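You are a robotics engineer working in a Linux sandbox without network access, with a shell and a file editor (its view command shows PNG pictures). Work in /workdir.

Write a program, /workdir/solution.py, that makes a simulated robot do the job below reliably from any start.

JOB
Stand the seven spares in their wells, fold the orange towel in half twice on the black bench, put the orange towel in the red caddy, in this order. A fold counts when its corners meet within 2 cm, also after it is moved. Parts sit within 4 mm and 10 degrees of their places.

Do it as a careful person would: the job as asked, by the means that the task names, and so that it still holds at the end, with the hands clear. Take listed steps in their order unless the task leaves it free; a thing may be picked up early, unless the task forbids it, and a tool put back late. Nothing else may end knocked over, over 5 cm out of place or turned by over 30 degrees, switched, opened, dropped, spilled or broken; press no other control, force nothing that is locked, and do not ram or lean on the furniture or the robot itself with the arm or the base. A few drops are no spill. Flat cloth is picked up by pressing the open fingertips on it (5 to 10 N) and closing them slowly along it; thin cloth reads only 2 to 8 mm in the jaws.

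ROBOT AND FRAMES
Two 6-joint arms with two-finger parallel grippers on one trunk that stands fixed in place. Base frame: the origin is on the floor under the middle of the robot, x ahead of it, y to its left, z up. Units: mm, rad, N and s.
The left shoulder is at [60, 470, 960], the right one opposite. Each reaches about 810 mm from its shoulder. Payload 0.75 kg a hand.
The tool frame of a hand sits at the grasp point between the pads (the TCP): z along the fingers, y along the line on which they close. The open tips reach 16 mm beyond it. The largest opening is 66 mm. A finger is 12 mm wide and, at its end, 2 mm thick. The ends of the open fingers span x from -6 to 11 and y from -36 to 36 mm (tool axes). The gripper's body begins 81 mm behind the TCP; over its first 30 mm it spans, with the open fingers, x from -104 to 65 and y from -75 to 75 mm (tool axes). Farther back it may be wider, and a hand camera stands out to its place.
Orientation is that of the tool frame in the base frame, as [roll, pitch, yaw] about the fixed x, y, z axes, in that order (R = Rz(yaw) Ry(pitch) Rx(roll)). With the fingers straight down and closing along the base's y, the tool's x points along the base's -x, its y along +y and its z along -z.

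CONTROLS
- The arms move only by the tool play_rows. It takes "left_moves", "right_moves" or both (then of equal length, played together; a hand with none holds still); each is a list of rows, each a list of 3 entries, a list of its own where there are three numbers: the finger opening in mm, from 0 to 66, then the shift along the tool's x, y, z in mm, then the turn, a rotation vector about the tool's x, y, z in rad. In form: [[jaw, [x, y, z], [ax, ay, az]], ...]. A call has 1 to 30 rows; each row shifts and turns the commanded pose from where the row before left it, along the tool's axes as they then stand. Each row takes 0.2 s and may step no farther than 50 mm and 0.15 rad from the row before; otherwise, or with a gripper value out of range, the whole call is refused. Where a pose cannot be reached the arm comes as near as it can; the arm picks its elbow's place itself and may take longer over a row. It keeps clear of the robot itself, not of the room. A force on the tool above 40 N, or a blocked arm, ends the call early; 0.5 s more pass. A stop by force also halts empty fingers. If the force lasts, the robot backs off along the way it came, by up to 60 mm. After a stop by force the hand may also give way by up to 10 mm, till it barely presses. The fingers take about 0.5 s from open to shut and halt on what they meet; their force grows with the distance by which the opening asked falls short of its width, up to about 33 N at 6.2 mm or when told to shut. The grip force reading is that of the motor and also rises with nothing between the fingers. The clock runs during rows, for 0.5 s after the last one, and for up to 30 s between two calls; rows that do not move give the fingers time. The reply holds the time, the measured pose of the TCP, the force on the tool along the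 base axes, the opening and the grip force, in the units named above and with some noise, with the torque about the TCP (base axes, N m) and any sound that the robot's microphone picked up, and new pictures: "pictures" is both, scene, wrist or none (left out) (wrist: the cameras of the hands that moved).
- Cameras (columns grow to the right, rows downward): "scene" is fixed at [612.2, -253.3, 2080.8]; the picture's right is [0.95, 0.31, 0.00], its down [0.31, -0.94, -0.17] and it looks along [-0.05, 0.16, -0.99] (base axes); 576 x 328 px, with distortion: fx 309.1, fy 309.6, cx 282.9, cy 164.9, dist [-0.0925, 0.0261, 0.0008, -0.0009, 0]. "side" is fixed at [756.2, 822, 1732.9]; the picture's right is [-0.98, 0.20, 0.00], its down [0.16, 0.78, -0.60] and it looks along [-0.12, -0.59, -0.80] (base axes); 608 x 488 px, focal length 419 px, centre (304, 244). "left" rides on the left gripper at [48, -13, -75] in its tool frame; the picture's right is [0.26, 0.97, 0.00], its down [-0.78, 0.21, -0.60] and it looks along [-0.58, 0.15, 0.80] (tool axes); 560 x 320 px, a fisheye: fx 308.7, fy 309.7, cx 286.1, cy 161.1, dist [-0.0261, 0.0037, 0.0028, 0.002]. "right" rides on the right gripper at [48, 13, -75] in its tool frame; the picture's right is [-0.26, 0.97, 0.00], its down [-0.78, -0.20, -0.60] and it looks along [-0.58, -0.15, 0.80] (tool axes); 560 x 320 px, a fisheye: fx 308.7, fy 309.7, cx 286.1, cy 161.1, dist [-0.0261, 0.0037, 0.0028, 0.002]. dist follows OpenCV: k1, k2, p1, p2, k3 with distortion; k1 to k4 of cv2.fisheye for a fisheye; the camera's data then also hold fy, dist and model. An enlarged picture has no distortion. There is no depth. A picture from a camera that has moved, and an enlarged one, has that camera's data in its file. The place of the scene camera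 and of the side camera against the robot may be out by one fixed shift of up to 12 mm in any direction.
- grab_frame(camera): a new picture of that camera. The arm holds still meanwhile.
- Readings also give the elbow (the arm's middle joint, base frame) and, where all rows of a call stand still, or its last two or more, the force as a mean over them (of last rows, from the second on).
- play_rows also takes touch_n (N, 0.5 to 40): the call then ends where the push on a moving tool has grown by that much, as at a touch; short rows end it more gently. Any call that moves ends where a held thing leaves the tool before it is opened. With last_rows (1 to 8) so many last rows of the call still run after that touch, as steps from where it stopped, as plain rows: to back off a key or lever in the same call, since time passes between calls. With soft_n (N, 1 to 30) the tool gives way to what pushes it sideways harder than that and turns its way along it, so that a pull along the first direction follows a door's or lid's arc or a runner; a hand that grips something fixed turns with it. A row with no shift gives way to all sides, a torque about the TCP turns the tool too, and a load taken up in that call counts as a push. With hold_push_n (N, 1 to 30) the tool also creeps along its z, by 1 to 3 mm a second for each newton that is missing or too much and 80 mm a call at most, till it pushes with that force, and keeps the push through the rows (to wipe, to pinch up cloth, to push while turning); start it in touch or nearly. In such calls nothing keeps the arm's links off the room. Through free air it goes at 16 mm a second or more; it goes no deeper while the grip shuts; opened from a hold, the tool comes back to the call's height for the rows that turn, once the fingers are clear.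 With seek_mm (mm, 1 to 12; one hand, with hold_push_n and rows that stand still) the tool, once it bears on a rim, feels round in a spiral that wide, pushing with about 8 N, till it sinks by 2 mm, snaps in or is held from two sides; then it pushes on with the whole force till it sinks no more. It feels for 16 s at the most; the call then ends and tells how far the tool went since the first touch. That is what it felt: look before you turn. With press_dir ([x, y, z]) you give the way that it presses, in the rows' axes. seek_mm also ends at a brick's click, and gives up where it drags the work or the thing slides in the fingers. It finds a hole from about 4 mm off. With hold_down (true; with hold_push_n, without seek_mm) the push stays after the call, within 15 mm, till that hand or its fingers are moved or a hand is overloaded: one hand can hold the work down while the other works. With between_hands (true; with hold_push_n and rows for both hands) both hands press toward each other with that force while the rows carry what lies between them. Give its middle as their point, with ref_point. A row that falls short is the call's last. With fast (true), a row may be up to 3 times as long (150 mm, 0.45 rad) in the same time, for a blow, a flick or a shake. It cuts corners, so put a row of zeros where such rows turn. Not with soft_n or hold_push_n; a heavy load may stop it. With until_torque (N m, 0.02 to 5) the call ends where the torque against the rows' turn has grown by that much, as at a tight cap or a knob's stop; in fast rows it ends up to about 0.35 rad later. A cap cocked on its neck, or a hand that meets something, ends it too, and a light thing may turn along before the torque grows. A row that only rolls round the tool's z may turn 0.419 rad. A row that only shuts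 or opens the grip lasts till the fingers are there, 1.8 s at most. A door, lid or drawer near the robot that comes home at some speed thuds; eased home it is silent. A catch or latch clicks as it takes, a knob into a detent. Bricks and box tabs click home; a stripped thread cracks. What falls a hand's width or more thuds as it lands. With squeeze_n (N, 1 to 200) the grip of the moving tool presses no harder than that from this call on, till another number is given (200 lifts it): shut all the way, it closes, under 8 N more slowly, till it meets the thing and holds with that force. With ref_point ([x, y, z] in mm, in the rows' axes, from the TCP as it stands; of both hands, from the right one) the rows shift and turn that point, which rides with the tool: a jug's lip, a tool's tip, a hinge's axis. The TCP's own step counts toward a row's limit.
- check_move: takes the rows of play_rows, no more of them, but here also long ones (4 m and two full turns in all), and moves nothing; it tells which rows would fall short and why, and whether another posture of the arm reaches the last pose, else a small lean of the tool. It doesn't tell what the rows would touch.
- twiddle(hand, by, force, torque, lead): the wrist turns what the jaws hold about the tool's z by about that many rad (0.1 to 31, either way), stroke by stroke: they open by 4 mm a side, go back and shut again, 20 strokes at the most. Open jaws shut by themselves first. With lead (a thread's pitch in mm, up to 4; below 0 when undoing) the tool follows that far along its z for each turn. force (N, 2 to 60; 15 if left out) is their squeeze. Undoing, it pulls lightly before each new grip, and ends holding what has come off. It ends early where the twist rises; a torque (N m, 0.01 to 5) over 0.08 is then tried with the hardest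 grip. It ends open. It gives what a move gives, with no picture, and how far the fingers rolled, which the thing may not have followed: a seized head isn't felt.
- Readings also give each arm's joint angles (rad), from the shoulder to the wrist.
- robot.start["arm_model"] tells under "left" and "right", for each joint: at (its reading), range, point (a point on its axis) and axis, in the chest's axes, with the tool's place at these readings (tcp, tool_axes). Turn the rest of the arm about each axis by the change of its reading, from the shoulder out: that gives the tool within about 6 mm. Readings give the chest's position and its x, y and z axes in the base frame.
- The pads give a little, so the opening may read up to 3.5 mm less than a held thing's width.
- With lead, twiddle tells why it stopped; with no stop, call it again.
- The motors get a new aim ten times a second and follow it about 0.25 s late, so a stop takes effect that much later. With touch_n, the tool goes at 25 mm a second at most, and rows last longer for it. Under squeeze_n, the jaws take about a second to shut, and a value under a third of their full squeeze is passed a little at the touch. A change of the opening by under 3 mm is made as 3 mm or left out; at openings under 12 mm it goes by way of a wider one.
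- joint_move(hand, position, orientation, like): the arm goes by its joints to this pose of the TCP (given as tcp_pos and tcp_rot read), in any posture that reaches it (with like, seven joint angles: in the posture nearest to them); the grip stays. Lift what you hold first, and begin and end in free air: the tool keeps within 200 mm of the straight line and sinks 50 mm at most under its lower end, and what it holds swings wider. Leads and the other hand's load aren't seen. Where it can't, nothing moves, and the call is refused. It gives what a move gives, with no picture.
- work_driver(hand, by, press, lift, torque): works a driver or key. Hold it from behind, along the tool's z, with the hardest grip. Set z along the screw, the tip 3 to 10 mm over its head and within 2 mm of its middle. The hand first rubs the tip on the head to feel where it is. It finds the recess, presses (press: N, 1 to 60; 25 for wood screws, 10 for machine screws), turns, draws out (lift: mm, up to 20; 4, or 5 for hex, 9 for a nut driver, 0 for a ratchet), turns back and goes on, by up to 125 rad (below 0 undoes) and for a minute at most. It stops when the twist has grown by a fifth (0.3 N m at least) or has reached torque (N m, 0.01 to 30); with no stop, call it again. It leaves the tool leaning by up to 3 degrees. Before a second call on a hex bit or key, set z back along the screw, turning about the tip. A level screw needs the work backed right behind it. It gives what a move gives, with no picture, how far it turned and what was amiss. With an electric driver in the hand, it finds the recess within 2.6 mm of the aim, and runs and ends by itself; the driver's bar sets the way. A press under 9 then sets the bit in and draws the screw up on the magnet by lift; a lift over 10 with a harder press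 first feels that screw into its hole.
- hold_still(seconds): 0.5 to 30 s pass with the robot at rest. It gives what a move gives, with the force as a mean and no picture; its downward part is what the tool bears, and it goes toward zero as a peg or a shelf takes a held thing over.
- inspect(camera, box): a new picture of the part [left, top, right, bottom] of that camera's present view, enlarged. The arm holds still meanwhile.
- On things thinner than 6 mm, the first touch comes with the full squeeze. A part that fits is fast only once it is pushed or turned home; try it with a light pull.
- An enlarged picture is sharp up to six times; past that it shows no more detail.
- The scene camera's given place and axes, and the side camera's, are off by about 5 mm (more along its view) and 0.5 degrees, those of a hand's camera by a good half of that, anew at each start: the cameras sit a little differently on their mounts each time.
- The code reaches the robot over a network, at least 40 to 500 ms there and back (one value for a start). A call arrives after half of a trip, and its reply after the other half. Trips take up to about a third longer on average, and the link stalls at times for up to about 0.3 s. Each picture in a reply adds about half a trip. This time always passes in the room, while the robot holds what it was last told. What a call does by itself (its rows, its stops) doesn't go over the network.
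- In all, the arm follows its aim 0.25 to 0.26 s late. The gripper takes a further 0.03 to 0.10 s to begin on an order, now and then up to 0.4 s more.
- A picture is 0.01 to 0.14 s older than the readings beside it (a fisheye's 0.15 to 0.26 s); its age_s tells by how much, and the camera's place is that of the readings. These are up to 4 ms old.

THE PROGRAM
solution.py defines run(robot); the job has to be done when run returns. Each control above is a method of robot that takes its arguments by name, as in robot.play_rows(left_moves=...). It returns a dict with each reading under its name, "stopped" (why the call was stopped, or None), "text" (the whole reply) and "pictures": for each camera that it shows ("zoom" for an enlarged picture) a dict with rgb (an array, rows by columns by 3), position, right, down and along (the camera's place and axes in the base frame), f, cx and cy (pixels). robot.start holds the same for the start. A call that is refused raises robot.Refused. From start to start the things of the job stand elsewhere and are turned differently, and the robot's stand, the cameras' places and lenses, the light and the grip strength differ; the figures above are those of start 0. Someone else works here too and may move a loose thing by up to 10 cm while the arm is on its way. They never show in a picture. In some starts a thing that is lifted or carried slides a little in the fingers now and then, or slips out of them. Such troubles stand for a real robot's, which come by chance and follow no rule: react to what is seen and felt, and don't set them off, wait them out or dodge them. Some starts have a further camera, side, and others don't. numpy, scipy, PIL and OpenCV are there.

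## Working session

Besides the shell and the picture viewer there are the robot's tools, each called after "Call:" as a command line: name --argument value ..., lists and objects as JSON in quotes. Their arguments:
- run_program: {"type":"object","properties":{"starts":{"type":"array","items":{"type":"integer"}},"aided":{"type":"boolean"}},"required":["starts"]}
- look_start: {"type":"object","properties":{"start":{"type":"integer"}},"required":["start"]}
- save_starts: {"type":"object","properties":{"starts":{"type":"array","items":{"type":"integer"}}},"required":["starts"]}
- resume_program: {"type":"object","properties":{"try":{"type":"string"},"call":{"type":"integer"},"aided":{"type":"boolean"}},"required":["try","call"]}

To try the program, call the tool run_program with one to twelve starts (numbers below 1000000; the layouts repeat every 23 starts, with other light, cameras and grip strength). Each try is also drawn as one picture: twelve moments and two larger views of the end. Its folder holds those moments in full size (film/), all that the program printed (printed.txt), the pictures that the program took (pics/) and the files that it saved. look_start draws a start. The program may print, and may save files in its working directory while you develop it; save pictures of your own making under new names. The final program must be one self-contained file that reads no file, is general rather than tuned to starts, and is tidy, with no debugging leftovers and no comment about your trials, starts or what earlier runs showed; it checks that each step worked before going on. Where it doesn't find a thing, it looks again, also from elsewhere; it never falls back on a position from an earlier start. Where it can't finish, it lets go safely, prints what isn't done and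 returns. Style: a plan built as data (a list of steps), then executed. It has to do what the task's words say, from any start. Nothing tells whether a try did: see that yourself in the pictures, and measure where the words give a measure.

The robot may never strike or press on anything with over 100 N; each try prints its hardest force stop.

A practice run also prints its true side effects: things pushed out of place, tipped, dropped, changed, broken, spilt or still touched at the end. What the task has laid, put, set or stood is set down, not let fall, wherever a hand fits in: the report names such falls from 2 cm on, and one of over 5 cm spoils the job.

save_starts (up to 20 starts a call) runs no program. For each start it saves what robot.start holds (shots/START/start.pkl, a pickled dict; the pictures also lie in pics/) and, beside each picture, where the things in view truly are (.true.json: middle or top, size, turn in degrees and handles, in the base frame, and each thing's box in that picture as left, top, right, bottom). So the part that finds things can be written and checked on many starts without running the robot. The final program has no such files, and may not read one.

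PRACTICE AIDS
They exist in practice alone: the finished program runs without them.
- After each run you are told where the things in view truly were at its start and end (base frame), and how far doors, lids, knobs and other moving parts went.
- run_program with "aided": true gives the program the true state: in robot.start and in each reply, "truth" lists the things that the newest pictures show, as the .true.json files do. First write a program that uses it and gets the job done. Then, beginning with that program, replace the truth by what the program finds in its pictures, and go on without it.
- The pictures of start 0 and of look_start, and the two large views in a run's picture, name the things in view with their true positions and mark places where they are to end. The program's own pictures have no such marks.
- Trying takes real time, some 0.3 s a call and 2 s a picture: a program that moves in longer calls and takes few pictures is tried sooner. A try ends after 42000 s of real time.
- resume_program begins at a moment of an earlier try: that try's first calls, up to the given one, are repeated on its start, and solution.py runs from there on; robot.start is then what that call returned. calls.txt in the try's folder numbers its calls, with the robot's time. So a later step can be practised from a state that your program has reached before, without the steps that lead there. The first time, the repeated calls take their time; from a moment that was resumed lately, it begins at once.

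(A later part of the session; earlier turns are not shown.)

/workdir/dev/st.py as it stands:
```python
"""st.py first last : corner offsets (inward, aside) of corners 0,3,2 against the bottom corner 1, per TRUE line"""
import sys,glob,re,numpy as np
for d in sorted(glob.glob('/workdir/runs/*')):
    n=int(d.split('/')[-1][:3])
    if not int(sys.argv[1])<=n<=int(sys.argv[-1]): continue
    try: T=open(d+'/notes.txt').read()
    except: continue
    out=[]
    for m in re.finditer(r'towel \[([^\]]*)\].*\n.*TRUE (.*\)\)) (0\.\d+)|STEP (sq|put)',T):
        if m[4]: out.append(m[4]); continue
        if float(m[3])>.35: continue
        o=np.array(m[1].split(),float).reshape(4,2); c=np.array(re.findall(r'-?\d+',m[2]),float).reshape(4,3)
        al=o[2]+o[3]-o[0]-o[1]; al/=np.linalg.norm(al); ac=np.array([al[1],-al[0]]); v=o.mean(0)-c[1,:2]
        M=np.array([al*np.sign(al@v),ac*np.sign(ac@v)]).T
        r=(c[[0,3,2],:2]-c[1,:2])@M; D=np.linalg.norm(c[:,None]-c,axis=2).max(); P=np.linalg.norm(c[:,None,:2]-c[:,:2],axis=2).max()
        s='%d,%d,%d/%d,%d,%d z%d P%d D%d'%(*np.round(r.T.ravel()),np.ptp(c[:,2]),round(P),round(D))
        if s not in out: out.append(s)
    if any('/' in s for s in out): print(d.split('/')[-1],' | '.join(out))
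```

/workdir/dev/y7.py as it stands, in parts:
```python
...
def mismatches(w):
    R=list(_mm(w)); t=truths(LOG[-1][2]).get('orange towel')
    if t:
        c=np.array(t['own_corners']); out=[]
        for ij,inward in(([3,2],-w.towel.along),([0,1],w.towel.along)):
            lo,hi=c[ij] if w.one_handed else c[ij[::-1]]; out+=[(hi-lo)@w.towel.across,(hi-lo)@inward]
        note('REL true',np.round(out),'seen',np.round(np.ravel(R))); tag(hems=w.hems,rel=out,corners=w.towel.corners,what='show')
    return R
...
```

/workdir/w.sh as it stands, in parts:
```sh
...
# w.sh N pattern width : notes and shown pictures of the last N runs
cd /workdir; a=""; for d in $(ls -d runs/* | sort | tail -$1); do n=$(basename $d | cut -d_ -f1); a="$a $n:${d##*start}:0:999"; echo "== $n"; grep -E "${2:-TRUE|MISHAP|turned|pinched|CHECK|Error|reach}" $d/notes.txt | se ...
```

Call:
run_program --starts '[342,343,389,480,320,1079,287,265,264,282,259,262]' --aided true

```text
start 342: the program ran to its end; ended at 1394 s after 663 calls; force stops 0; side effects: drip towel is still touched; picture: runs/156_start342/film.png
truly, at the start (base frame, mm): grease pot middle [174.0, 768.0, 769.0], turned 134.0 degrees; small descaler bottle middle [483.0, 540.0, 765.0], turned -87.0 degrees; yellow thermostat carton middle [438.0, 799.0, 780.0], turned 130.0 degrees; drain valve middle [257.0, 629.0, 759.0], turned 118.0 degrees; anode rod middle [121.0, 651.0, 793.0], turned -59.0 degrees; sealant stick middle [-4.0, 658.0, 781.0], turned -68.0 degrees; blue lamp carton middle [363.0, 843.0, 772.0], turned 133.0 degrees; orange towel middle [403.0, 452.0, 749.0], its own corners [[461.0, 223.0, 748.0], [633.0, 408.0, 750.0], [341.0, 678.0, 748.0], [175.0, 499.0, 748.0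]], 97% lying open; black bench top [533.0, 503.0, 745.0], turned -47.0 degrees; red caddy top [704.0, 121.0, 749.0], turned -47.0 degrees; red caddy middle [680.0, 147.0, 760.0], turned -47.0 degrees
truly, at the end (base frame, mm): grease pot middle [707.0, 323.0, 773.0], turned 29.0 degrees; small descaler bottle middle [667.0, 285.0, 791.0], turned 4.0 degrees; yellow thermostat carton middle [633.0, 253.0, 784.0], turned 133.0 degrees; drain valve middle [598.0, 222.0, 777.0], turned 155.0 degrees; anode rod middle [566.0, 191.0, 797.0], turned -133.0 degrees; sealant stick middle [534.0, 162.0, 785.0], turned -160.0 degrees; blue lamp carton middle [501.0, 131.0, 776.0], turned 133.0 degrees; orange towel middle [391.0, 465.0, 753.0], its own corners [[489.0, 286.0, 748.0], [479.0, 284.0, 756.0], [218.0, 558.0, 788.0], [220.0, 567.0, 780.0]], 47% lying open; black bench top [533.0, 503.0, 745.0], turned -47.0 degrees; red caddy top [705.0, 121.0, 749.0], turned -47.0 degrees
While trying to stand the grease pot in its well: the fingers missed the grease pot
While trying to fold the towel in half across: the arm did not follow
While trying to fold the towel in half across: the arm did not follow
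While trying to fold the towel in half across: the arm did not follow
While trying to fold the towel in half across: the arm did not follow
While trying to fold the towel in half across: the arm did not follow
While trying to fold the towel in half across: the arm did not follow
While trying to fold the towel in half across: the arm did not follow
While trying to fold the towel in half across: the arm did not follow
While trying to fold the towel in half across: the arm did not follow
While trying to fold the towel in half across: the arm did not follow
UNFINISHED fold the towel in half across it went wrong 10 times

start 343: the program ran to its end; ended at 647 s after 256 calls; force stops 0; side effects: none; picture: runs/156_start343/film.png
truly, at the start (base frame, mm): grease pot middle [740.0, -719.0, 766.0], turned -93.0 degrees; small descaler bottle middle [846.0, -398.0, 784.0], turned -75.0 degrees; yellow thermostat carton middle [714.0, -605.0, 777.0], turned -38.0 degrees; drain valve middle [633.0, -463.0, 770.0], turned -102.0 degrees; anode rod middle [544.0, -411.0, 790.0], turned -165.0 degrees; sealant stick middle [799.0, -594.0, 778.0], turned -132.0 degrees; blue lamp carton middle [548.0, -491.0, 769.0], turned 73.0 degrees; orange towel middle [447.0, -698.0, 747.0], its own corners [[216.0, -754.0, 745.0], [398.0, -928.0, 747.0], [673.0, -639.0, 745.0], [497.0, -471.0, 745.0]], 97% lying open; black bench top [518.0, -836.0, 742.0], turned -138.0 degrees; red caddy top [134.0, -1003.0, 746.0], turned -138.0 degrees
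truly, at the end (base frame, mm): grease pot middle [336.0, -1008.0, 770.0], turned -108.0 degrees; small descaler bottle middle [846.0, -398.0, 784.0], turned -75.0 degrees; yellow thermostat carton middle [714.0, -605.0, 777.0], turned -38.0 degrees; drain valve middle [633.0, -463.0, 770.0], turned -102.0 degrees; anode rod middle [544.0, -411.0, 790.0], turned -165.0 degrees; sealant stick middle [799.0, -594.0, 778.0], turned -132.0 degrees; blue lamp carton middle [548.0, -491.0, 769.0], turned 73.0 degrees; orange towel middle [447.0, -699.0, 746.0], its own corners [[216.0, -754.0, 745.0], [398.0, -928.0, 747.0], [673.0, -639.0, 745.0], [497.0, -471.0, 745.0]], 97% lying open; black bench top [518.0, -836.0, 742.0], turned -138.0 degrees; red caddy top [134.0, -1003.0, 746.0], turned -138.0 degrees
While trying to stand the descaler bottle in its well: no hand can get at the descaler bottle
While trying to stand the descaler bottle in its well: no hand can get at the descaler bottle
While trying to stand the descaler bottle in its well: the descaler bottle was not found
While trying to stand the descaler bottle in its well: no hand can get at the descaler bottle
While trying to stand the descaler bottle in its well: no hand can get at the descaler bottle
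While trying to stand the descaler bottle in its well: the descaler bottle was not found
While trying to stand the descaler bottle in its well: no hand can get at the descaler bottle
While trying to stand the descaler bottle in its well: no hand can get at the descaler bottle
While trying to stand the descaler bottle in its well: the descaler bottle was not found
While trying to stand the descaler bottle in its well: no hand can get at the descaler bottle
UNFINISHED stand the descaler bottle in its well it went wrong 10 times

start 389: the program ran to its end; ended at 651 s after 319 calls; force stops 0; side effects: none; picture: runs/156_start389/film.png
truly, at the start (base frame, mm): grease pot middle [740.0, -719.0, 767.0], turned -93.0 degrees; small descaler bottle middle [846.0, -398.0, 785.0], turned -75.0 degrees; yellow thermostat carton middle [714.0, -605.0, 778.0], turned -38.0 degrees; drain valve middle [633.0, -463.0, 771.0], turned -102.0 degrees; anode rod middle [544.0, -411.0, 791.0], turned -165.0 degrees; sealant stick middle [799.0, -594.0, 779.0], turned -132.0 degrees; blue lamp carton middle [548.0, -491.0, 770.0], turned 73.0 degrees; orange towel middle [447.0, -698.0, 748.0], its own corners [[216.0, -754.0, 746.0], [398.0, -928.0, 748.0], [673.0, -639.0, 746.0], [497.0, -471.0, 746.0]], 97% lying open; black bench top [518.0, -836.0, 743.0], turned -138.0 degrees; red caddy top [134.0, -1003.0, 747.0], turned -138.0 degrees
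truly, at the end (base frame, mm): grease pot middle [336.0, -1007.0, 771.0], turned 157.0 degrees; small descaler bottle middle [846.0, -398.0, 785.0], turned -75.0 degrees; yellow thermostat carton middle [714.0, -605.0, 778.0], turned -38.0 degrees; drain valve middle [633.0, -463.0, 771.0], turned -102.0 degrees; anode rod middle [544.0, -411.0, 791.0], turned -165.0 degrees; sealant stick middle [799.0, -594.0, 779.0], turned -132.0 degrees; blue lamp carton middle [548.0, -491.0, 770.0], turned 73.0 degrees; orange towel middle [447.0, -698.0, 747.0], its own corners [[216.0, -754.0, 746.0], [398.0, -928.0, 748.0], [673.0, -639.0, 746.0], [497.0, -471.0, 746.0]], 97% lying open; black bench top [518.0, -836.0, 743.0], turned -138.0 degrees; red caddy top [134.0, -1003.0, 747.0], turned -138.0 degrees
While trying to stand the descaler bottle in its well: no hand can get at the descaler bottle
While trying to stand the descaler bottle in its well: no hand can get at the descaler bottle
While trying to stand the descaler bottle in its well: the descaler bottle was not found
While trying to stand the descaler bottle in its well: no hand can get at the descaler bottle
While trying to stand the descaler bottle in its well: no hand can get at the descaler bottle
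While trying to stand the descaler bottle in its well: the descaler bottle was not found
While trying to stand the descaler bottle in its well: no hand can get at the descaler bottle
While trying to stand the descaler bottle in its well: no hand can get at the descaler bottle
While trying to stand the descaler bottle in its well: the descaler bottle was not found
While trying to stand the descaler bottle in its well: no hand can get at the descaler bottle
UNFINISHED stand the descaler bottle in its well it went wrong 10 times

start 480: the program ran to its end; ended at 1081 s after 469 calls; force stops 0; side effects: none; picture: runs/156_start480/film.png
truly, at the start (base frame, mm): grease pot middle [174.0, 768.0, 773.0], turned 134.0 degrees; small descaler bottle middle [462.0, 512.0, 769.0], turned -112.0 degrees; yellow thermostat carton middle [438.0, 799.0, 784.0], turned 130.0 degrees; drain valve middle [259.0, 614.0, 763.0], turned -57.0 degrees; anode rod middle [121.0, 651.0, 797.0], turned -59.0 degrees; sealant stick middle [-4.0, 658.0, 785.0], turned -68.0 degrees; blue lamp carton middle [363.0, 843.0, 776.0], turned 133.0 degrees; orange towel middle [403.0, 452.0, 753.0], its own corners [[461.0, 223.0, 752.0], [633.0, 408.0, 754.0], [341.0, 678.0, 752.0], [175.0, 499.0, 752.0]], 97% lying open; black bench top [533.0, 503.0, 749.0], turned -47.0 degrees; red caddy top [704.0, 121.0, 753.0], turned -47.0 degrees; red caddy middle [680.0, 147.0, 764.0], turned -47.0 degrees
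truly, at the end (base frame, mm): grease pot middle [707.0, 322.0, 777.0], turned 11.0 degrees; small descaler bottle middle [462.0, 512.0, 769.0], turned -112.0 degrees; yellow thermostat carton middle [438.0, 799.0, 784.0], turned 130.0 degrees; drain valve middle [259.0, 614.0, 763.0], turned -57.0 degrees; anode rod middle [121.0, 651.0, 797.0], turned -59.0 degrees; sealant stick middle [-4.0, 658.0, 785.0], turned -68.0 degrees; blue lamp carton middle [363.0, 843.0, 776.0], turned 133.0 degrees; orange towel middle [403.0, 452.0, 753.0], its own corners [[461.0, 223.0, 752.0], [633.0, 408.0, 754.0], [341.0, 678.0, 752.0], [175.0, 499.0, 752.0]], 97% lying open; black bench top [533.0, 503.0, 749.0], turned -47.0 degrees; red caddy top [704.0, 121.0, 753.0], turned -47.0 degrees
While trying to stand the descaler bottle in its well: the descaler bottle was not found
While trying to stand the descaler bottle in its well: the descaler bottle was not found
While trying to stand the descaler bottle in its well: the descaler bottle was not found
While trying to stand the descaler bottle in its well: the descaler bottle was not found
While trying to stand the descaler bottle in its well: the descaler bottle was not found
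While trying to stand the descaler bottle in its well: the descaler bottle was not found
While trying to stand the descaler bottle in its well: the descaler bottle was not found
While trying to stand the descaler bottle in its well: the descaler bottle was not found
While trying to stand the descaler bottle in its well: the descaler bottle was not found
While trying to stand the descaler bottle in its well: the descaler bottle was not found
UNFINISHED stand the descaler bottle in its well it went wrong 10 times

start 320: the program ran to its end; ended at 1284 s after 656 calls; force stops 0; side effects: none; picture: runs/156_start320/film.png
truly, at the start (base frame, mm): grease pot middle [592.0, -853.0, 772.0], turned -93.0 degrees; small descaler bottle middle [698.0, -532.0, 790.0], turned -75.0 degrees; yellow thermostat carton middle [566.0, -739.0, 783.0], turned -37.0 degrees; drain valve middle [485.0, -598.0, 776.0], turned -102.0 degrees; anode rod middle [396.0, -545.0, 796.0], turned -165.0 degrees; sealant stick middle [651.0, -728.0, 784.0], turned -132.0 degrees; blue lamp carton middle [400.0, -626.0, 775.0], turned 73.0 degrees; orange towel middle [299.0, -833.0, 753.0], its own corners [[68.0, -889.0, 751.0], [251.0, -1062.0, 753.0], [525.0, -773.0, 751.0], [349.0, -605.0, 751.0]], 97% lying open; black bench top [370.0, -971.0, 748.0], turned -138.0 degrees; red caddy top [-14.0, -1137.0, 752.0], turned -138.0 degrees
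truly, at the end (base frame, mm): grease pot middle [187.0, -1141.0, 776.0], turned -156.0 degrees; small descaler bottle middle [151.0, -1102.0, 794.0], turned -156.0 degrees; yellow thermostat carton middle [120.0, -1068.0, 787.0], turned -138.0 degrees; drain valve middle [88.0, -1032.0, 780.0], turned -171.0 degrees; anode rod middle [58.0, -999.0, 800.0], turned 133.0 degrees; sealant stick middle [29.0, -967.0, 788.0], turned -180.0 degrees; blue lamp carton middle [-1.0, -934.0, 779.0], turned 43.0 degrees; orange towel middle [-35.0, -1110.0, 766.0], its own corners [[-56.0, -1034.0, 755.0], [-52.0, -1002.0, 760.0], [-61.0, -1004.0, 770.0], [-57.0, -1003.0, 777.0]], 25% lying open; black bench top [370.0, -971.0, 748.0], turned -138.0 degrees; red caddy top [-14.0, -1137.0, 752.0], turned -138.0 degrees
While trying to stand the drain valve in its well: the drain valve didn't go into its well
While trying to stand the drain valve in its well: the right hand lost its hold

start 1079: the program ran to its end; ended at 1076 s after 605 calls; force stops 0; side effects: none; picture: runs/156_start1079/film.png
truly, at the start (base frame, mm): grease pot middle [85.0, 1026.0, 774.0], turned 42.0 degrees; small descaler bottle middle [-217.0, 875.0, 792.0], turned 60.0 degrees; yellow thermostat carton middle [23.0, 928.0, 785.0], turned 97.0 degrees; drain valve middle [-20.0, 770.0, 778.0], turned 33.0 degrees; anode rod middle [6.0, 670.0, 798.0], turned -30.0 degrees; sealant stick middle [-45.0, 980.0, 786.0], turned 3.0 degrees; blue lamp carton middle [60.0, 730.0, 777.0], turned -152.0 degrees; orange towel middle [278.0, 805.0, 754.0], its own corners [[480.0, 681.0, 753.0], [474.0, 933.0, 755.0], [76.0, 923.0, 753.0], [81.0, 680.0, 753.0]], 97%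 lying open; black bench top [325.0, 953.0, 750.0], turned -3.0 degrees; red caddy top [714.0, 799.0, 754.0], turned -3.0 degrees
truly, at the end (base frame, mm): grease pot middle [575.0, 945.0, 778.0], turned -20.0 degrees; small descaler bottle middle [573.0, 891.0, 796.0], turned -34.0 degrees; yellow thermostat carton middle [571.0, 843.0, 789.0], turned -3.0 degrees; drain valve middle [568.0, 797.0, 782.0], turned -46.0 degrees; anode rod middle [566.0, 753.0, 802.0], turned -44.0 degrees; sealant stick middle [564.0, 709.0, 790.0], turned -59.0 degrees; blue lamp carton middle [562.0, 666.0, 781.0], turned 177.0 degrees; orange towel middle [716.0, 773.0, 769.0], its own corners [[654.0, 685.0, 757.0], [672.0, 675.0, 763.0], [667.0, 671.0, 768.0], [653.0, 672.0, 770.0]], 26% lying open; black bench top [325.0, 953.0, 750.0], turned -3.0 degrees; red caddy top [715.0, 799.0, 754.0], turned -3.0 degrees
While trying to check that all spares stand in their wells: the anode rod lies otherwise than it seemed
While trying to check that all spares stand in their wells: the anode rod had to be seated again

start 287: the program ran to its end; ended at 1288 s after 674 calls; force stops 0; side effects: none; picture: runs/156_start287/film.png
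truly, at the start (base frame, mm): grease pot middle [566.0, 523.0, 762.0], turned 147.0 degrees; small descaler bottle middle [474.0, 415.0, 780.0], turned -117.0 degrees; yellow thermostat carton middle [655.0, 282.0, 773.0], turned -20.0 degrees; drain valve middle [536.0, 438.0, 766.0], turned -95.0 degrees; anode rod middle [433.0, 334.0, 787.0], turned -82.0 degrees; sealant stick middle [549.0, 342.0, 774.0], turned 52.0 degrees; blue lamp carton middle [484.0, 287.0, 766.0], turned 25.0 degrees; orange towel middle [526.0, 26.0, 743.0], its own corners [[421.0, -187.0, 741.0], [672.0, -158.0, 744.0], [625.0, 237.0, 741.0], [383.0, 210.0, 741.0]], 97% lying open; black bench top [651.0, 5.0, 738.0], turned -88.0 degrees; red caddy top [527.0, -395.0, 742.0], turned -88.0 degrees; red caddy middle [526.0, -359.0, 753.0], turned -88.0 degrees
truly, at the end (base frame, mm): grease pot middle [663.0, -244.0, 766.0], turned 58.0 degrees; small descaler bottle middle [609.0, -245.0, 784.0], turned 167.0 degrees; yellow thermostat carton middle [562.0, -245.0, 777.0], turned -89.0 degrees; drain valve middle [515.0, -247.0, 770.0], turned -178.0 degrees; anode rod middle [470.0, -248.0, 791.0], turned -161.0 degrees; sealant stick middle [427.0, -250.0, 778.0], turned -22.0 degrees; blue lamp carton middle [383.0, -250.0, 770.0], turned 2.0 degrees; orange towel middle [528.0, -391.0, 756.0], its own corners [[440.0, -346.0, 751.0], [437.0, -348.0, 745.0], [430.0, -346.0, 762.0], [416.0, -350.0, 746.0]], 26% lying open; black bench top [651.0, 5.0, 738.0], turned -88.0 degrees; red caddy top [527.0, -394.0, 742.0], turned -88.0 degrees
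While trying to fold the towel in half along its length: the fingers hold the towel off its middle

start 265: the program ran to its end; ended at 1011 s after 631 calls; force stops 0; side effects: none; picture: runs/156_start265/film.png
truly, at the start (base frame, mm): grease pot middle [745.0, 412.0, 757.0], turned -14.0 degrees; small descaler bottle middle [354.0, 252.0, 775.0], turned -155.0 degrees; yellow thermostat carton middle [593.0, 444.0, 768.0], turned -68.0 degrees; drain valve middle [391.0, 356.0, 761.0], turned 165.0 degrees; anode rod middle [550.0, 243.0, 781.0], turned -63.0 degrees; sealant stick middle [503.0, 277.0, 769.0], turned -33.0 degrees; blue lamp carton middle [493.0, 363.0, 760.0], turned -78.0 degrees; orange towel middle [445.0, -8.0, 737.0], its own corners [[308.0, -202.0, 736.0], [560.0, -212.0, 738.0], [576.0, 185.0, 736.0], [332.0, 196.0, 736.0]], 97% lying open; black bench top [618.0, -73.0, 733.0], turned -96.0 degrees; red caddy top [441.0, -452.0, 737.0], turned -96.0 degrees; red caddy middle [445.0, -416.0, 748.0], turned -96.0 degrees
truly, at the end (base frame, mm): grease pot middle [595.0, -320.0, 761.0], turned -78.0 degrees; small descaler bottle middle [540.0, -314.0, 779.0], turned -175.0 degrees; yellow thermostat carton middle [494.0, -311.0, 772.0], turned 84.0 degrees; drain valve middle [448.0, -304.0, 765.0], turned 84.0 degrees; anode rod middle [404.0, -299.0, 785.0], turned -128.0 degrees; sealant stick middle [362.0, -294.0, 773.0], turned -69.0 degrees; blue lamp carton middle [316.0, -290.0, 764.0], turned 174.0 degrees; orange towel middle [437.0, -454.0, 748.0], its own corners [[343.0, -395.0, 745.0], [346.0, -395.0, 740.0], [349.0, -395.0, 758.0], [336.0, -395.0, 752.0]], 27% lying open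; black bench top [618.0, -73.0, 733.0], turned -96.0 degrees; red caddy top [441.0, -452.0, 737.0], turned -96.0 degrees
While trying to stand the drain valve in its well: the drain valve isn't where it was seen

start 264: the program ran to its end; ended at 1097 s after 674 calls; force stops 0; side effects: none; picture: runs/156_start264/film.png
truly, at the start (base frame, mm): grease pot middle [567.0, 523.0, 761.0], turned 147.0 degrees; small descaler bottle middle [474.0, 415.0, 779.0], turned -117.0 degrees; yellow thermostat carton middle [655.0, 282.0, 772.0], turned -20.0 degrees; drain valve middle [536.0, 438.0, 765.0], turned -95.0 degrees; anode rod middle [433.0, 334.0, 785.0], turned -82.0 degrees; sealant stick middle [549.0, 342.0, 773.0], turned 52.0 degrees; blue lamp carton middle [484.0, 287.0, 764.0], turned 25.0 degrees; orange towel middle [526.0, 26.0, 741.0], its own corners [[421.0, -187.0, 740.0], [672.0, -158.0, 742.0], [625.0, 237.0, 740.0], [383.0, 210.0, 740.0]], 97% lying open; black bench top [651.0, 5.0, 737.0], turned -88.0 degrees; red caddy top [527.0, -395.0, 741.0], turned -88.0 degrees; red caddy middle [526.0, -359.0, 752.0], turned -88.0 degrees
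truly, at the end (base frame, mm): grease pot middle [661.0, -244.0, 765.0], turned 44.0 degrees; small descaler bottle middle [609.0, -246.0, 783.0], turned 169.0 degrees; yellow thermostat carton middle [562.0, -246.0, 776.0], turned -89.0 degrees; drain valve middle [515.0, -247.0, 769.0], turned 179.0 degrees; anode rod middle [469.0, -250.0, 789.0], turned -157.0 degrees; sealant stick middle [427.0, -250.0, 777.0], turned 9.0 degrees; blue lamp carton middle [382.0, -252.0, 768.0], turned 1.0 degrees; orange towel middle [526.0, -392.0, 753.0], its own corners [[422.0, -353.0, 750.0], [421.0, -355.0, 744.0], [426.0, -350.0, 761.0], [419.0, -352.0, 756.0]], 26% lying open; black bench top [651.0, 5.0, 737.0], turned -88.0 degrees; red caddy top [527.0, -395.0, 741.0], turned -88.0 degrees
While trying to stand the drain valve in its well: the drain valve isn't where it was seen

start 282: the program ran to its end; ended at 1099 s after 656 calls; force stops 0; side effects: none; picture: runs/156_start282/film.png
truly, at the start (base frame, mm): grease pot middle [499.0, 285.0, 767.0], turned 77.0 degrees; small descaler bottle middle [423.0, 320.0, 785.0], turned -180.0 degrees; yellow thermostat carton middle [712.0, 207.0, 778.0], turned -84.0 degrees; drain valve middle [442.0, 455.0, 772.0], turned -147.0 degrees; anode rod middle [312.0, 341.0, 792.0], turned -107.0 degrees; sealant stick middle [575.0, 544.0, 779.0], turned 19.0 degrees; blue lamp carton middle [388.0, 443.0, 771.0], turned 57.0 degrees; orange towel middle [418.0, 7.0, 748.0], its own corners [[288.0, -191.0, 746.0], [541.0, -193.0, 749.0], [543.0, 205.0, 746.0], [299.0, 208.0, 746.0]], 97% lying open; black bench top [586.0, -19.0, 743.0], turned -94.0 degrees; red caddy top [425.0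, -405.0, 747.0], turned -94.0 degrees; red caddy middle [428.0, -369.0, 758.0], turned -94.0 degrees
truly, at the end (base frame, mm): grease pot middle [574.0, -267.0, 771.0], turned -2.0 degrees; small descaler bottle middle [519.0, -263.0, 789.0], turned 131.0 degrees; yellow thermostat carton middle [472.0, -260.0, 782.0], turned -94.0 degrees; drain valve middle [426.0, -257.0, 775.0], turned 88.0 degrees; anode rod middle [381.0, -254.0, 796.0], turned -171.0 degrees; sealant stick middle [338.0, -251.0, 783.0], turned -74.0 degrees; blue lamp carton middle [294.0, -249.0, 775.0], turned -2.0 degrees; orange towel middle [423.0, -402.0, 759.0], its own corners [[329.0, -344.0, 756.0], [330.0, -345.0, 750.0], [333.0, -344.0, 769.0], [326.0, -345.0, 762.0]], 26% lying open; black bench top [586.0, -19.0, 743.0], turned -94.0 degrees; red caddy top [425.0, -405.0, 747.0], turned -94.0 degrees; red caddy middle [428.0, -369.0, 758.0], turned -94.0 degrees

start 259: the program ran to its end; ended at 1107 s after 699 calls; force stops 0; side effects: none; picture: runs/156_start259/film.png
truly, at the start (base frame, mm): grease pot middle [499.0, 285.0, 757.0], turned 77.0 degrees; small descaler bottle middle [423.0, 320.0, 775.0], turned -180.0 degrees; yellow thermostat carton middle [712.0, 208.0, 768.0], turned -84.0 degrees; drain valve middle [441.0, 455.0, 761.0], turned -147.0 degrees; anode rod middle [312.0, 341.0, 781.0], turned -107.0 degrees; sealant stick middle [575.0, 544.0, 769.0], turned 19.0 degrees; blue lamp carton middle [388.0, 443.0, 760.0], turned 57.0 degrees; orange towel middle [418.0, 7.0, 738.0], its own corners [[288.0, -191.0, 736.0], [541.0, -193.0, 738.0], [543.0, 205.0, 736.0], [299.0, 208.0, 736.0]], 97% lying open;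 black bench top [586.0, -19.0, 733.0], turned -94.0 degrees; red caddy top [425.0, -405.0, 737.0], turned -94.0 degrees; red caddy middle [428.0, -369.0, 748.0], turned -94.0 degrees
truly, at the end (base frame, mm): grease pot middle [575.0, -267.0, 761.0], turned -31.0 degrees; small descaler bottle middle [520.0, -264.0, 779.0], turned 94.0 degrees; yellow thermostat carton middle [472.0, -262.0, 772.0], turned -94.0 degrees; drain valve middle [427.0, -257.0, 765.0], turned -62.0 degrees; anode rod middle [382.0, -255.0, 785.0], turned -170.0 degrees; sealant stick middle [339.0, -253.0, 773.0], turned -73.0 degrees; blue lamp carton middle [294.0, -249.0, 764.0], turned -2.0 degrees; orange towel middle [424.0, -401.0, 748.0], its own corners [[325.0, -346.0, 746.0], [331.0, -346.0, 740.0], [329.0, -349.0, 760.0], [322.0, -346.0, 752.0]], 27% lying open; black bench top [586.0, -19.0, 733.0], turned -94.0 degrees; red caddy top [426.0, -405.0, 737.0], turned -94.0 degrees
While trying to stand the drain valve in its well: the left hand lost its hold

start 262: the program ran to its end; ended at 1067 s after 648 calls; force stops 0; side effects: none; picture: runs/156_start262/film.png
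truly, at the start (base frame, mm): grease pot middle [574.0, 405.0, 774.0], turned 140.0 degrees; small descaler bottle middle [339.0, 331.0, 792.0], turned -164.0 degrees; yellow thermostat carton middle [498.0, 363.0, 785.0], turned 14.0 degrees; drain valve middle [471.0, 285.0, 778.0], turned 32.0 degrees; anode rod middle [372.0, 420.0, 798.0], turned -96.0 degrees; sealant stick middle [398.0, 491.0, 786.0], turned -119.0 degrees; blue lamp carton middle [565.0, 492.0, 777.0], turned 84.0 degrees; orange towel middle [492.0, 20.0, 754.0], its own corners [[380.0, -188.0, 753.0], [631.0, -168.0, 755.0], [598.0, 229.0, 753.0], [355.0, 209.0, 753.0]], 98% lying open; black bench top [613.0, -6.0, 750.0], turned -88.0 degrees; red caddy top [491.0, -406.0, 754.0], turned -88.0 degrees; red caddy middle [490.0, -370.0, 765.0], turned -88.0 degrees
truly, at the end (base frame, mm): grease pot middle [626.0, -254.0, 778.0], turned 130.0 degrees; small descaler bottle middle [573.0, -256.0, 796.0], turned 93.0 degrees; yellow thermostat carton middle [526.0, -258.0, 789.0], turned -89.0 degrees; drain valve middle [477.0, -259.0, 782.0], turned 16.0 degrees; anode rod middle [434.0, -260.0, 802.0], turned 157.0 degrees; sealant stick middle [391.0, -263.0, 790.0], turned -177.0 degrees; blue lamp carton middle [347.0, -263.0, 781.0], turned 2.0 degrees; orange towel middle [486.0, -398.0, 766.0], its own corners [[380.0, -355.0, 763.0], [384.0, -355.0, 757.0], [388.0, -359.0, 776.0], [381.0, -356.0, 770.0]], 26% lying open; black bench top [613.0, -6.0, 750.0], turned -88.0 degrees; red caddy top [492.0, -406.0, 754.0], turned -88.0 degrees
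```

```bash
cd /workdir && python3 dev/st.py 156 | cut -c1-400; for s in 287 265 264 282 259 262 320 1079 342; do echo "== $s"; grep -E "REL|hems|stagger" runs/156_start$s/notes.txt | sed 's/  */ /g; s/REL true//; s/stagger/st/' | cut -d' ' -f2- | tr '\n' ';' | cut -c1-600; echo; done
```

```text
156_start1079 0,-9,-11/-7,-9,2 z16 P14 D19 | sq | put | 11,-2,-4/-18,-19,-5 z13 P21 D22 | sq
156_start259 -3,-4,2/-5,-5,-2 z20 P7 D20 | sq | put | -6,-9,-2/0,-1,3 z20 P9 D20 | sq
156_start262 -1,0,6/-7,-8,-4 z18 P8 D19 | sq | put | -4,-3,3/-1,0,5 z19 P9 D20 | sq
156_start264 0,-3,8/-7,-10,-11 z17 P13 D22 | sq | 3,2,9/-7,-10,-13 z16 P16 D22 | put | 1,-1,6/-2,-3,-4 z17 P7 D18 | sq
156_start265 -1,-4,3/-4,-7,-7 z18 P9 D19 | sq | put | -3,-10,3/0,0,0 z18 P13 D18 | sq
156_start282 -1,1,12/-5,-2,-2 z24 P13 D27 | sq | 0,1,8/-5,-2,-2 z23 P8 D24 | put | -1,-4,3/-1,0,-1 z19 P7 D19 | sq
156_start287 5,-22,-3/-9,-6,-9 z18 P27 D27 | sq | 5,-20,-2/-9,-5,-9 z18 P25 D25 | 4,-20,-4/-8,-4,-9 z16 P24 D24 | 4,-7,-4/-8,-3,-8 z21 P12 D23 | put | 3,-21,-7/-1,-2,-3 z17 P24 D25 | sq
156_start320 -1,1,2/-1,1,7 z19 P9 D19 | sq | put | 19,-3,-5/26,4,8 z22 P32 D38 | sq
== 287
hems (44.00 60.50);hems (44.00 60.50); [-11. 1. -3. 0.] seen [0. 2. 0. 0.]; [-11. 1. -3. 0.] seen [0. 2. 0. 0.];st 16.00 11.99;st 15.50 11.08;st 14.00 9.16;st 8.00 2.69;st 12.00 0.00;

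== 265
hems (42.50 63.00); [-7. 1. -1. -0.] seen [0. 1. 2. 2.]; [-9. 3. -2. -3.] seen [0. 4. 1. 1.];st 7.00 4.19;st 10.00 0.00;

== 264
hems (43.00 63.00); [-7. -2. -6. 2.] seen [0. 0. 0. 2.]; [-7. -1. -6. 0.] seen [0. 0. 0. 1.]; [-10. 2. -6. -3.] seen [0. 1. 0. 1.]; [-10. 3. -6. -4.] seen [0. 1. 0. 1.];st 11.50 5.49;st 6.00 -3.82;st 4.50 0.00;

== 282
hems (44.50 61.00); [-6. 2. -2. -2.] seen [ 0. 1. 0. -1.]; [-6. 2. -3. -3.] seen [0. 1. 0. 0.]; [-6. 2. -3. -3.] seen [0. 1. 0. 0.]; [-6. 3. -4. -4.] seen [2. 1. 0. 0.];st 10.50 2.25;st 4.00 -5.35;st 4.50 0.00;

== 259
hems (42.50 62.00); [-5. 0. -2. -1.] seen [0. 0. 0. 2.]; [-7. 3. -2. -4.] seen [1. 2. 0. 1.]; [-7. 3. -3. -4.] seen [1. 2. 0. 2.]; [-8. 4. -4. -4.] seen [1. 3. 0. 1.];st 6.50 1.30;st 8.00 0.00;

== 262
hems (43.50 60.50); [-8. 1. -2. -1.] seen [1. 1. 1. 2.]; [-10. 3. -3. -4.] seen [2. 1. 0. 1.]; [-10. 3. -4. -4.] seen [1. 1. 1. 2.]; [-12. 5. -5. -5.] seen [0. 1. 0. 2.]; [-12. 5. -5. -6.] seen [0. 1. 0. 2.];st 4.00 -2.13;st 7.00 0.00;

== 320
hems (43.50 61.00); [-0. 16. 1. -6.] seen [ 0. 14. 0. -3.]; [ 1. 9. 1. -6.] seen [ 2. 6. 0. -1.];st 3.00 1.54;st 0.50 0.00;

== 1079
hems (43.00 61.00); [ 2. 19. 6. -7.] seen [ 0. 18. 3. -1.]; [ 2. 12. 6. -7.] seen [4. 7. 3. 0.];st 0.50 8.20;st 0.00 0.00;

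== 342
hems (43.50 59.50); [-14. 24. -12. -11.] seen [14. 18. 0. 3.]; [-23. 13. -12. -10.] seen [0. 9. 0. 3.];
```

```bash
cd /workdir && cat src/82_stock.py; sed -n '/STEP stand the descaler/,$p' runs/156_start480/notes.txt | sed 's/  */ /g' | cut -c1-190 | head -14
```

```text
# ---------------------------------------------------------------- taking stock

ARM_REACH = 830.0
FALLEN = ["lying", "upside down"]


def seat_of(caddy, name):
    return caddy * Pose(at_height(well_mouth(name), CADDY_FLOOR))


def on_surfaces(work, points):
    """The points dropped onto what lies under them: the bench, the towel, the caddy's floor or its rack."""
    points, local = np.array(points, float), work.caddy.inverse()(points)[..., :2]
    in_well = np.any([np.linalg.norm(local - well_mouth(name)[:2], axis=-1) < 6 for name in WELLS], axis=0)
    in_caddy = np.where((local[..., 1] > RACK_EDGE) & ~in_well, RACK_TOP, CADDY_FLOOR)
    points[..., 2] = work.bench + np.where(np.all(np.abs(local) < CADDY_HALF, axis=-1), in_caddy,
                                           CLOTH * (work.towel.depth(points) > 0))
    return points


def places_near(work, centre, radius, step=3.5):
    grid = Plan(Pose(centre), (radius, radius), step).points.reshape(-1, 3)
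    return on_surfaces(work, grid[np.linalg.norm(grid - centre, axis=1) <= radius])


def places_in_reach(work, step):
    places = places_near(work, work.top.middle, length(BENCH_SIZE) / 2 + 60, step)
    nearest = np.min([arm.radius(places) for arm in work.arms], axis=0)
    return places[(work.top.depth(places) > -35) & (nearest < ARM_REACH)]


def look_over(work, points):
    """An overhead picture of these points and of what stands on them, with the arms out of the way."""
    work.rig.park(*work.rig.arms)
    points = np.atleast_2d(points)
    return work.rig.overview(np.concatenate([points + [x, y, z] for x, y in 30 * CORNER_SIGNS for z in (0, 90)]))


def without_caddy(work, view):
    """The picture with the caddy's edges hidden, so that they aren't taken for those of a spare."""
    view, caddy = copy.copy(view), work.caddy
    view.hidden = np.array(getattr(view, "hidden", np.zeros(view.rgb.shape[:2], np.uint8)))
    points, tangents = caddy_edges(caddy.inverse()(view.pose.p))
    starts, ends = (np.round(view.pixels(caddy(points + step * tangents))).astype(int) for step in (-3, 3))
    widths = np.ceil(2.5 * view.focal[0] / np.linalg.norm(caddy(points) - view.pose.p, axis=1)).astype(int)
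    for start, end, width in zip(*(column[view.holds(starts, -30)].tolist() for column in (starts, ends, widths))):
        cv2.line(view.hidden, start, end, 1, width)
    return view


def search_spare(work, view, name, places):
    """Fits of a spare as it is expected and, unless that is plain, on these places; weighed by how likely they are."""
    shape, view, fits = SPARES[name], without_caddy(work, view), []
    if name in work.spares:
        fits.append(refit_spare(view, shape, work.spares[name], 4.0))
        fits[0].likeness *= 1.1
    for stances, odds in ((["standing"], 1.0), (FALLEN, 0.8 if name in work.verified else 0.6)):
        if not likeliest(vacant(work, name, fits), 0.55 * odds):
            for fit in spot_spare(view, shape, places, stances, 4 + len(places) // 10000):
                misses = sum(other == name and length(shape.middle(fit.pose) - place) < 20 for other, place in work.misses)
                strayed = name not in work.verified and on_surfaces(work, fit.pose.p)[2] > work.bench
                overhang = np.clip(-work.top.depth(shape.middle(fit.pose)) / 8, 0, 3)
                fit.likeness *= odds * 0.7 ** (misses + strayed + overhang)
                fits.append(fit)
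    return fits


def vacant(work, name, fits):
    """Those fits of a spare that don't lie where another one is."""
    taken = [SPARES[other].middle(pose) for other, pose in work.spares.items() if other != name]
    return [fit for fit in fits if all(length((SPARES[name].middle(fit.pose) - place)[:2]) > 15 for place in taken)]


def recognise(work, view, name, places, least=LIKELY):
    """Notes where a picture shows a spare, and returns its fit or None."""
    best = likeliest(vacant(work, name, search_spare(work, view, name, places)), least)
    if best:
        work.spares[name] = nearest_twin(SPARES[name], best.pose, work.spares.get(name, best.pose))
    return best


def give_up_place(work, name, why):
    """Stops believing that a spare is where it was seen."""
    work.misses.append((name, SPARES[name].middle(work.spares.pop(name))))
    raise Mishap(why)


def likeliest(fits, least):
    return max((fit for fit in fits if fit.likeness >= least), key=lambda fit: fit.likeness, default=None)


def best_together(fits):
    """Of each spare's fits, the one that makes all spares most likely together, with no two in one place."""
    names, spots, table = list(fits), [], {}
    for row, name in enumerate(names):
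        for fit in sorted(fits[name], key=lambda fit: -fit.likeness):
            spots.append(SPARES[name].middle(fit.pose)[:2])
            table.setdefault((row, next(i for i, spot in enumerate(spots) if length(spot - spots[-1]) < 24)), fit)
    gains = np.zeros((len(names), len(spots)))
    for cell, fit in table.items():
        gains[cell] = math.sqrt(fit.likeness)
    return {names[cell[0]]: table[cell] for cell in zip(*linear_sum_assignment(-gains)) if cell in table}


def forget_unverified(work):
    work.spares = {name: pose for name, pose in work.spares.items() if name in work.verified}


def find_missing(work):
    """Searches all of the bench from overhead for the spares whose places aren't known for sure."""
    forget_unverified(work)
    view, places, fits = look_over(work, places_in_reach(work, 40.0)), places_in_reach(work, 4.0), {}
    for name in SPARES:
        if name not in work.spares:
            least = LIKELY * min(0.8 + 0.3 * sum(other == name for other, _ in work.misses), 1.8)
            fits[name] = [fit for fit in vacant(work, name, search_spare(work, view, name, places)) if fit.likeness >= least]
    for name, fit in best_together(fits).items():
        note("found", name, (fit.likeness, fit.pose))
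        work.spares[name] = fit.pose


def take_stock(work):
    """Looks from overhead where the caddy and the towel are, and the spares that aren't in their wells yet."""
    check_caddy(work)
    find_towel(work)
    work.spares.update({name: seat_of(work.caddy, name) for name in work.seated})
    expected = {name: SPARES[name].middle(pose) for name, pose in work.spares.items() if name not in work.seated}
    if expected:
        view = look_over(work, on_surfaces(work, list(expected.values())))
        for name, place in expected.items():
            if not recognise(work, view, name, places_near(work, place, 15)):
                note("stock", name, None)
                del work.spares[name]
    if len(work.spares) < len(SPARES):
        find_missing(work)


def sweep_views(work):
    """Pictures of the bench from the hands' cameras, one after another, each with the point that it looks at."""
    for arm in work.arms:
        work.rig.park(*[other for other in work.rig.arms if other is not arm])
        middle = heading(work.top.middle - arm.link.shoulder)
        for swing, radius in itertools.product(np.arange(-1.2, 1.3, 0.4), (380, 640)):
            target = at_height(arm.link.shoulder + radius * level(middle + swing), work.bench)
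            pose = aimed(arm, target + 340 * UP - 130 * arm.outward(target), target)
            if work.top.depth(target) > -60 and arm.ease(pose) > 0 and in_free_air(work, arm, pose):
                work.rig.swing(arm, pose, rest=2)
                yield work.rig.look(arm), target


def search_from_hands(work, name):
    """Looks for a spare with the hands' cameras, from several places over the bench."""
    forget_unverified(work)
    places, fits = places_in_reach(work, 4.0), []
    for view, target in sweep_views(work):
        fits += vacant(work, name, search_spare(work, view, name, places[np.linalg.norm(places - target, axis=1) < 220]))
        if likeliest(fits, 2.2 * LIKELY):
            break
    best = likeliest(fits, 1.2 * LIKELY)
    note("sweep", name, best and (best.likeness, best.pose))
    if not best:
        work.misses.clear()
        raise Mishap(f"the {name} was not found")
    work.spares[name] = best.pose
    work.verified.add(name)
    find_missing(work)


[75] STEP stand the descaler bottle in its well
[79] towel [461.5 214.6 637.2 401.4 340.6 676.1 176. 502.4] 404.71 [256.5 239.3] 1468.00
[106] found thermostat carton (0.76 [440.3 796.4 750.2][ 0.2 -0.2 39.7])
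[106] found drain valve (0.31 [237. 595.5 765.5][-179.2 89.6 -146.8])
[106] found anode rod (0.67 [121.5 648.7 750.5][-0.2 -0.9 -0.1])
[106] found sealant stick (0.61 [ -2.8 656.6 750.5][ 0.5 -0.2 0. ])
[106] found lamp carton (0.66 [364.8 840.7 750.3][ 0.3 -0.6 40.6])
[118] sweep descaler bottle None
[118] MISHAP stand the descaler bottle in its well the descaler bottle was not found (seat_spare:2237 search_from_hands:1794)
[123] towel [461.6 214.6 637.3 401.4 340.6 676. 176. 502.3] 404.73 [256.4 239.3] 1472.00
[145] found thermostat carton (0.76 [440.4 796.4 750.2][ 0.2 -0.2 39.7])
[145] found drain valve (0.31 [237. 595.5 765.5][-179.1 89.6 -146.7])
[145] found anode rod (0.66 [121.5 648.7 750.5][-0.2 -0.9 -0.1])
[145] found sealant stick (0.61 [ -2.6 656.6 751.1][ 0.5 -0.2 -0. ])
```

```bash
cd /workdir && cat src/37_spotting.py
```

```text
# ---------------------------------------------------------------- spotting the spares in pictures

HUES = {"blue": (208, 48), "green": (150, 45), "red": (0, 26), "yellow": (48, 24)}  # middle and reach, degrees
TOWEL_LIGHT = np.array([1.0, 0.55, 0.25], np.float32)  # the tint of what the towel throws onto upright faces
DIRECTIONS = 8
OVERHEAD_RANGE = 1400.0
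LIKELY = 0.2  # likeness from which a spare counts as recognised


def ramp(x, low, high):
    return np.clip((x - low) / (high - low), 0, 1)


@per_view
def balanced(view):
    """The picture scaled, channel by channel, so that the bench's grey is 1."""
    rgb = cv2.GaussianBlur(view.rgb, (0, 0), 0.8).astype(np.float32)
    some = rgb[::5, ::5].reshape(-1, 3)
    some = np.vstack([some[(some.min(axis=1) > 35) & (some.max(axis=1) < 235)], [100, 100, 100]])
    casts, cast = np.log(some / some.mean(axis=1, keepdims=True)), np.zeros(3)
    for within in (0.25, 0.12):
        distance = np.linalg.norm(casts - cast, axis=1)
        greys = distance <= max(within, distance.min())
        cast = np.median(casts[greys & (some[:, 2] >= np.percentile(some[greys, 2], 75))], axis=0)
    return rgb / (np.exp(cast) * np.median(some[greys])).astype(np.float32)


@per_view
def rarity(view):
    """For each pixel of an overview, how far its colour is too rare to be that of the towel or the caddy."""
    bins = tuple(np.moveaxis(cv2.GaussianBlur(view.rgb, (0, 0), 1.5) // 8, -1, 0))
    counts = np.bincount(np.ravel_multi_index(bins, (32,) * 3).ravel(), minlength=32 ** 3).reshape((32,) * 3)
    area = 27 * ndimage.uniform_filter(counts.astype(float), 3) * (OVERHEAD_RANGE / view.focal[0]) ** 2
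    return 1 - 0.7 * ramp(area, 2500, 5000).astype(np.float32)[bins]


def colour_agreement(rgb, colours, rare):
    """How well balanced pixels agree with these of the COLOURS; glare and deep shade half agree with all."""
    hue, saturation, value = np.moveaxis(cv2.cvtColor(rgb, cv2.COLOR_RGB2HSV), -1, 0)
    saturation = saturation * value / (value + 0.12)
    grey, bright = ramp(saturation, 0.45, 0.2), ramp(value, 1.1, 1.6)
    middle, reach = np.array([HUES.get(colour, (0, 1)) for colour in COLOURS])[colours].T
    agrees = ramp(np.abs(wrap(hue - middle, 360)), reach, reach / 2) * ramp(saturation, 0.06, 0.2)
    washed_out = ramp(saturation, 0.25, 0.12) * (0.6 * bright + 0.25 * ramp(value, 0.5, 0.3))
    agrees = np.select([colours == COLOURS.index("grey"), colours == COLOURS.index("pale")],
                       [grey, grey * (0.5 + 0.5 * bright)], np.maximum(agrees, washed_out))
    return agrees * rare


@per_view
def edge_maps(view, slack):
    """For each direction, how strong an edge runs that way within slack pixels of each pixel, from 0 to 255."""
    squares = sum((cv2.Sobel(tone, -1, 0, 1) - 1j * cv2.Sobel(tone, -1, 1, 0)) ** 2 for tone in cv2.split(tones(view)))
    power, double = step_power(np.sqrt(np.abs(squares)) / 4, tones(view)[..., 0]), np.angle(squares)
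    disc = cv2.getStructuringElement(cv2.MORPH_ELLIPSE, (2 * slack + 1, 2 * slack + 1))
    maps = (power * ramp(np.cos(double - 2 * math.pi * i / DIRECTIONS), 0.55, 0.9) for i in range(DIRECTIONS))
    return np.array([cv2.dilate(cv2.convertScaleAbs(strength, alpha=255), disc) for strength in maps])


def colour_match(view, shape, pose, shifts=np.zeros((1, 3))):
    """How well the picture shows each of a spare's colours in its place, for each shift of its pose."""
    points, normals, colours, shares = shape.patches(pose.inverse()(view.pose.p))
    pixels, upright = view.pixels(pose(points) + shifts[:, None]), normals @ pose.R[2] < 0.6
    rgb, seen, rare = sample(balanced(view), pixels), in_sight(view, pixels), 1.0
    if view.source[0] == "scene":
        rare = np.where(rgb[..., 0] > np.maximum(1.55 * rgb[..., 2], 0.9), sample(rarity(view), pixels), 1)
    agrees = colour_agreement(rgb, colours, rare)
    for tint in (0.5, 1.0):
        agrees = np.maximum(agrees, 0.7 * upright * colour_agreement(rgb / TOWEL_LIGHT ** tint, colours, rare))
    kinds = 2 * colours + upright
    parts = (kinds[:, None] == np.unique(kinds)) * shares[:, None]
    areas = seen @ parts + 1e-9
    weights = np.sqrt(areas)
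    return np.exp(np.sum(weights * np.log(0.05 + (agrees * seen) @ parts / areas), axis=1) / weights.sum(axis=1))


def edge_match(view, maps, shape, pose, shifts):
    """How well the picture shows a spare's edges, for each shift of its pose."""
    points, tangents = (column[::2] for column in shape.edges(pose.inverse()(view.pose.p)))
    along = view.pixels(pose(points + tangents)) - view.pixels(pose(points))
    layers = np.round(np.arctan2(along[:, 1], along[:, 0]) * DIRECTIONS / math.pi).astype(int) % DIRECTIONS
    pixels = view.pixels(pose(points) + shifts[:, None])
    at, seen = np.clip(np.round(pixels), 0, view.size - 1).astype(int), in_sight(view, pixels)
    strengths = maps[layers, at[..., 1], at[..., 0]] / 255
    return np.sum(strengths * seen, axis=1) / np.maximum(seen.sum(axis=1), 0.7 * len(points))


def hide_behind(view, shape, pose):
    """Marks what a spare hides of a picture."""
    outline = cv2.convexHull(np.round(view.pixels(pose(shape.creases[0]))).astype(np.int32))
    cv2.polylines(cv2.fillConvexPoly(view.hidden, outline, 1), [outline], True, 1, 5)


def fit_spare(view, shape, anchor, freedom, colour_weight=0.5):
    """The best fit of a spare near where it is expected, with its likeness by edges and colours."""
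    scale = view.focal[0] / length(shape.middle(anchor) - view.pose.p)
    finest = max(2.5, 1.6 * scale)
    reaches = [reach for reach in (24, 14, 8, 5) if 1.6 * finest < reach < 2 * scale * length(freedom[:2])]
    fit = Fit(view, shape.edges, anchor, freedom, reaches + [1.6 * finest, finest])
    colour = float(colour_match(view, shape, fit.pose)[0]) ** colour_weight
    score = fit.score
    if abs(fit.pose.R[2, 2]) < 0.3:  # a seam or a stripe looks like a lying spare, but runs on past its ends
        beyond = (fit.pose * Pose(UP * way * (shape.height + 8)) for way in (-1, 1))
        score -= 0.7 * max(Fit(view, shape.edges, pose, loose(1.5, 1.5), [1.6 * finest, finest]).score for pose in beyond)
    fit.likeness = max(score, 0) * colour * min(fit.share / 0.6, 1) / shape.clearness
    return fit


def refit_spare(view, shape, pose, slack, colour_weight=0.5):
    """Fits a spare near a pose; unless that is plain, also as if it leaned on the cloth."""
    def leaning(lean):
        about_middle = carried(pose.p - shape.middle(pose))
        freedom = about_middle @ loose(slack, slack, 1.5, 0.02 + length(lean) / 5, 0.06)
        fit = fit_spare(view, shape, pose.nudged(about_middle[:, 3:] @ lean), freedom, colour_weight)
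        fit.likeness *= 1 - 2 * length(lean)
        return fit

    fits = [leaning(np.zeros(3))]
    if pose.R[2, 2] > 0.8 and fits[0].likeness < 0.45:
        fits += [leaning(0.08 * level(way)) for way in np.arange(6) * math.pi / 3]
    return max(fits, key=lambda fit: fit.likeness)


def spot_spare(view, shape, places, stances, count=4):
    """The best fits of a spare that rests in one of these stances on any of these places, best first."""
    found, pixels = [], view.pixels(places + 25 * UP)
    places, pixels = places[view.holds(pixels)], pixels[view.holds(pixels)]
    if len(places) == 0:
        return []
    far = float(np.median(np.linalg.norm(places - view.pose.p, axis=1)))
    slack = int(np.clip(round(1.6 * view.focal[0] / far), 1, 5))
    maps = edge_maps(view, slack)
    busy = cv2.blur(np.sort(maps[:, ::3, ::3], axis=0)[-1] ** 2, (9 * slack, 9 * slack))
    places = places[busy[(pixels[:, 1] / 3).astype(int), (pixels[:, 0] / 3).astype(int)] > 0.06]
    cells = np.floor(places[:, :2] / min(far / 6, 100)) @ [1, 1000]
    for cell in np.unique(cells):
        middle = places[cells == cell].mean(axis=0)
        shifts = places[cells == cell] - middle
        for rest in shape.rests(stances):
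            pose = rest.shifted(middle)
            scores = edge_match(view, maps, shape, pose, shifts)
            best = np.argsort(-scores)[:12]
            if scores[best[0]] > 0.3:
                scores = scores[best] * colour_match(view, shape, pose, shifts[best])
                found.append((scores.max(), pose.shifted(shifts[best[np.argmax(scores)]])))
    fits = []
    for _, pose in sorted(found, key=lambda f: -f[0]):
        if sum(length(shape.middle(pose) - shape.middle(fit.pose)) < 20 for fit in fits) < 2:
            freedom = carried(pose.p - shape.middle(pose)) @ loose(2.5, 2.5, 1.5, 0.02, 0.1)
            fits.append(fit_spare(view, shape, pose, freedom, 1.0))
            if len(fits) == 2 * count:
                break
    fits += [refit_spare(view, shape, fit.pose, 4.0, 1.0) for fit in sorted(fits, key=lambda fit: -fit.likeness)[:1]]
    return sorted(fits, key=lambda fit: -fit.likeness)
```

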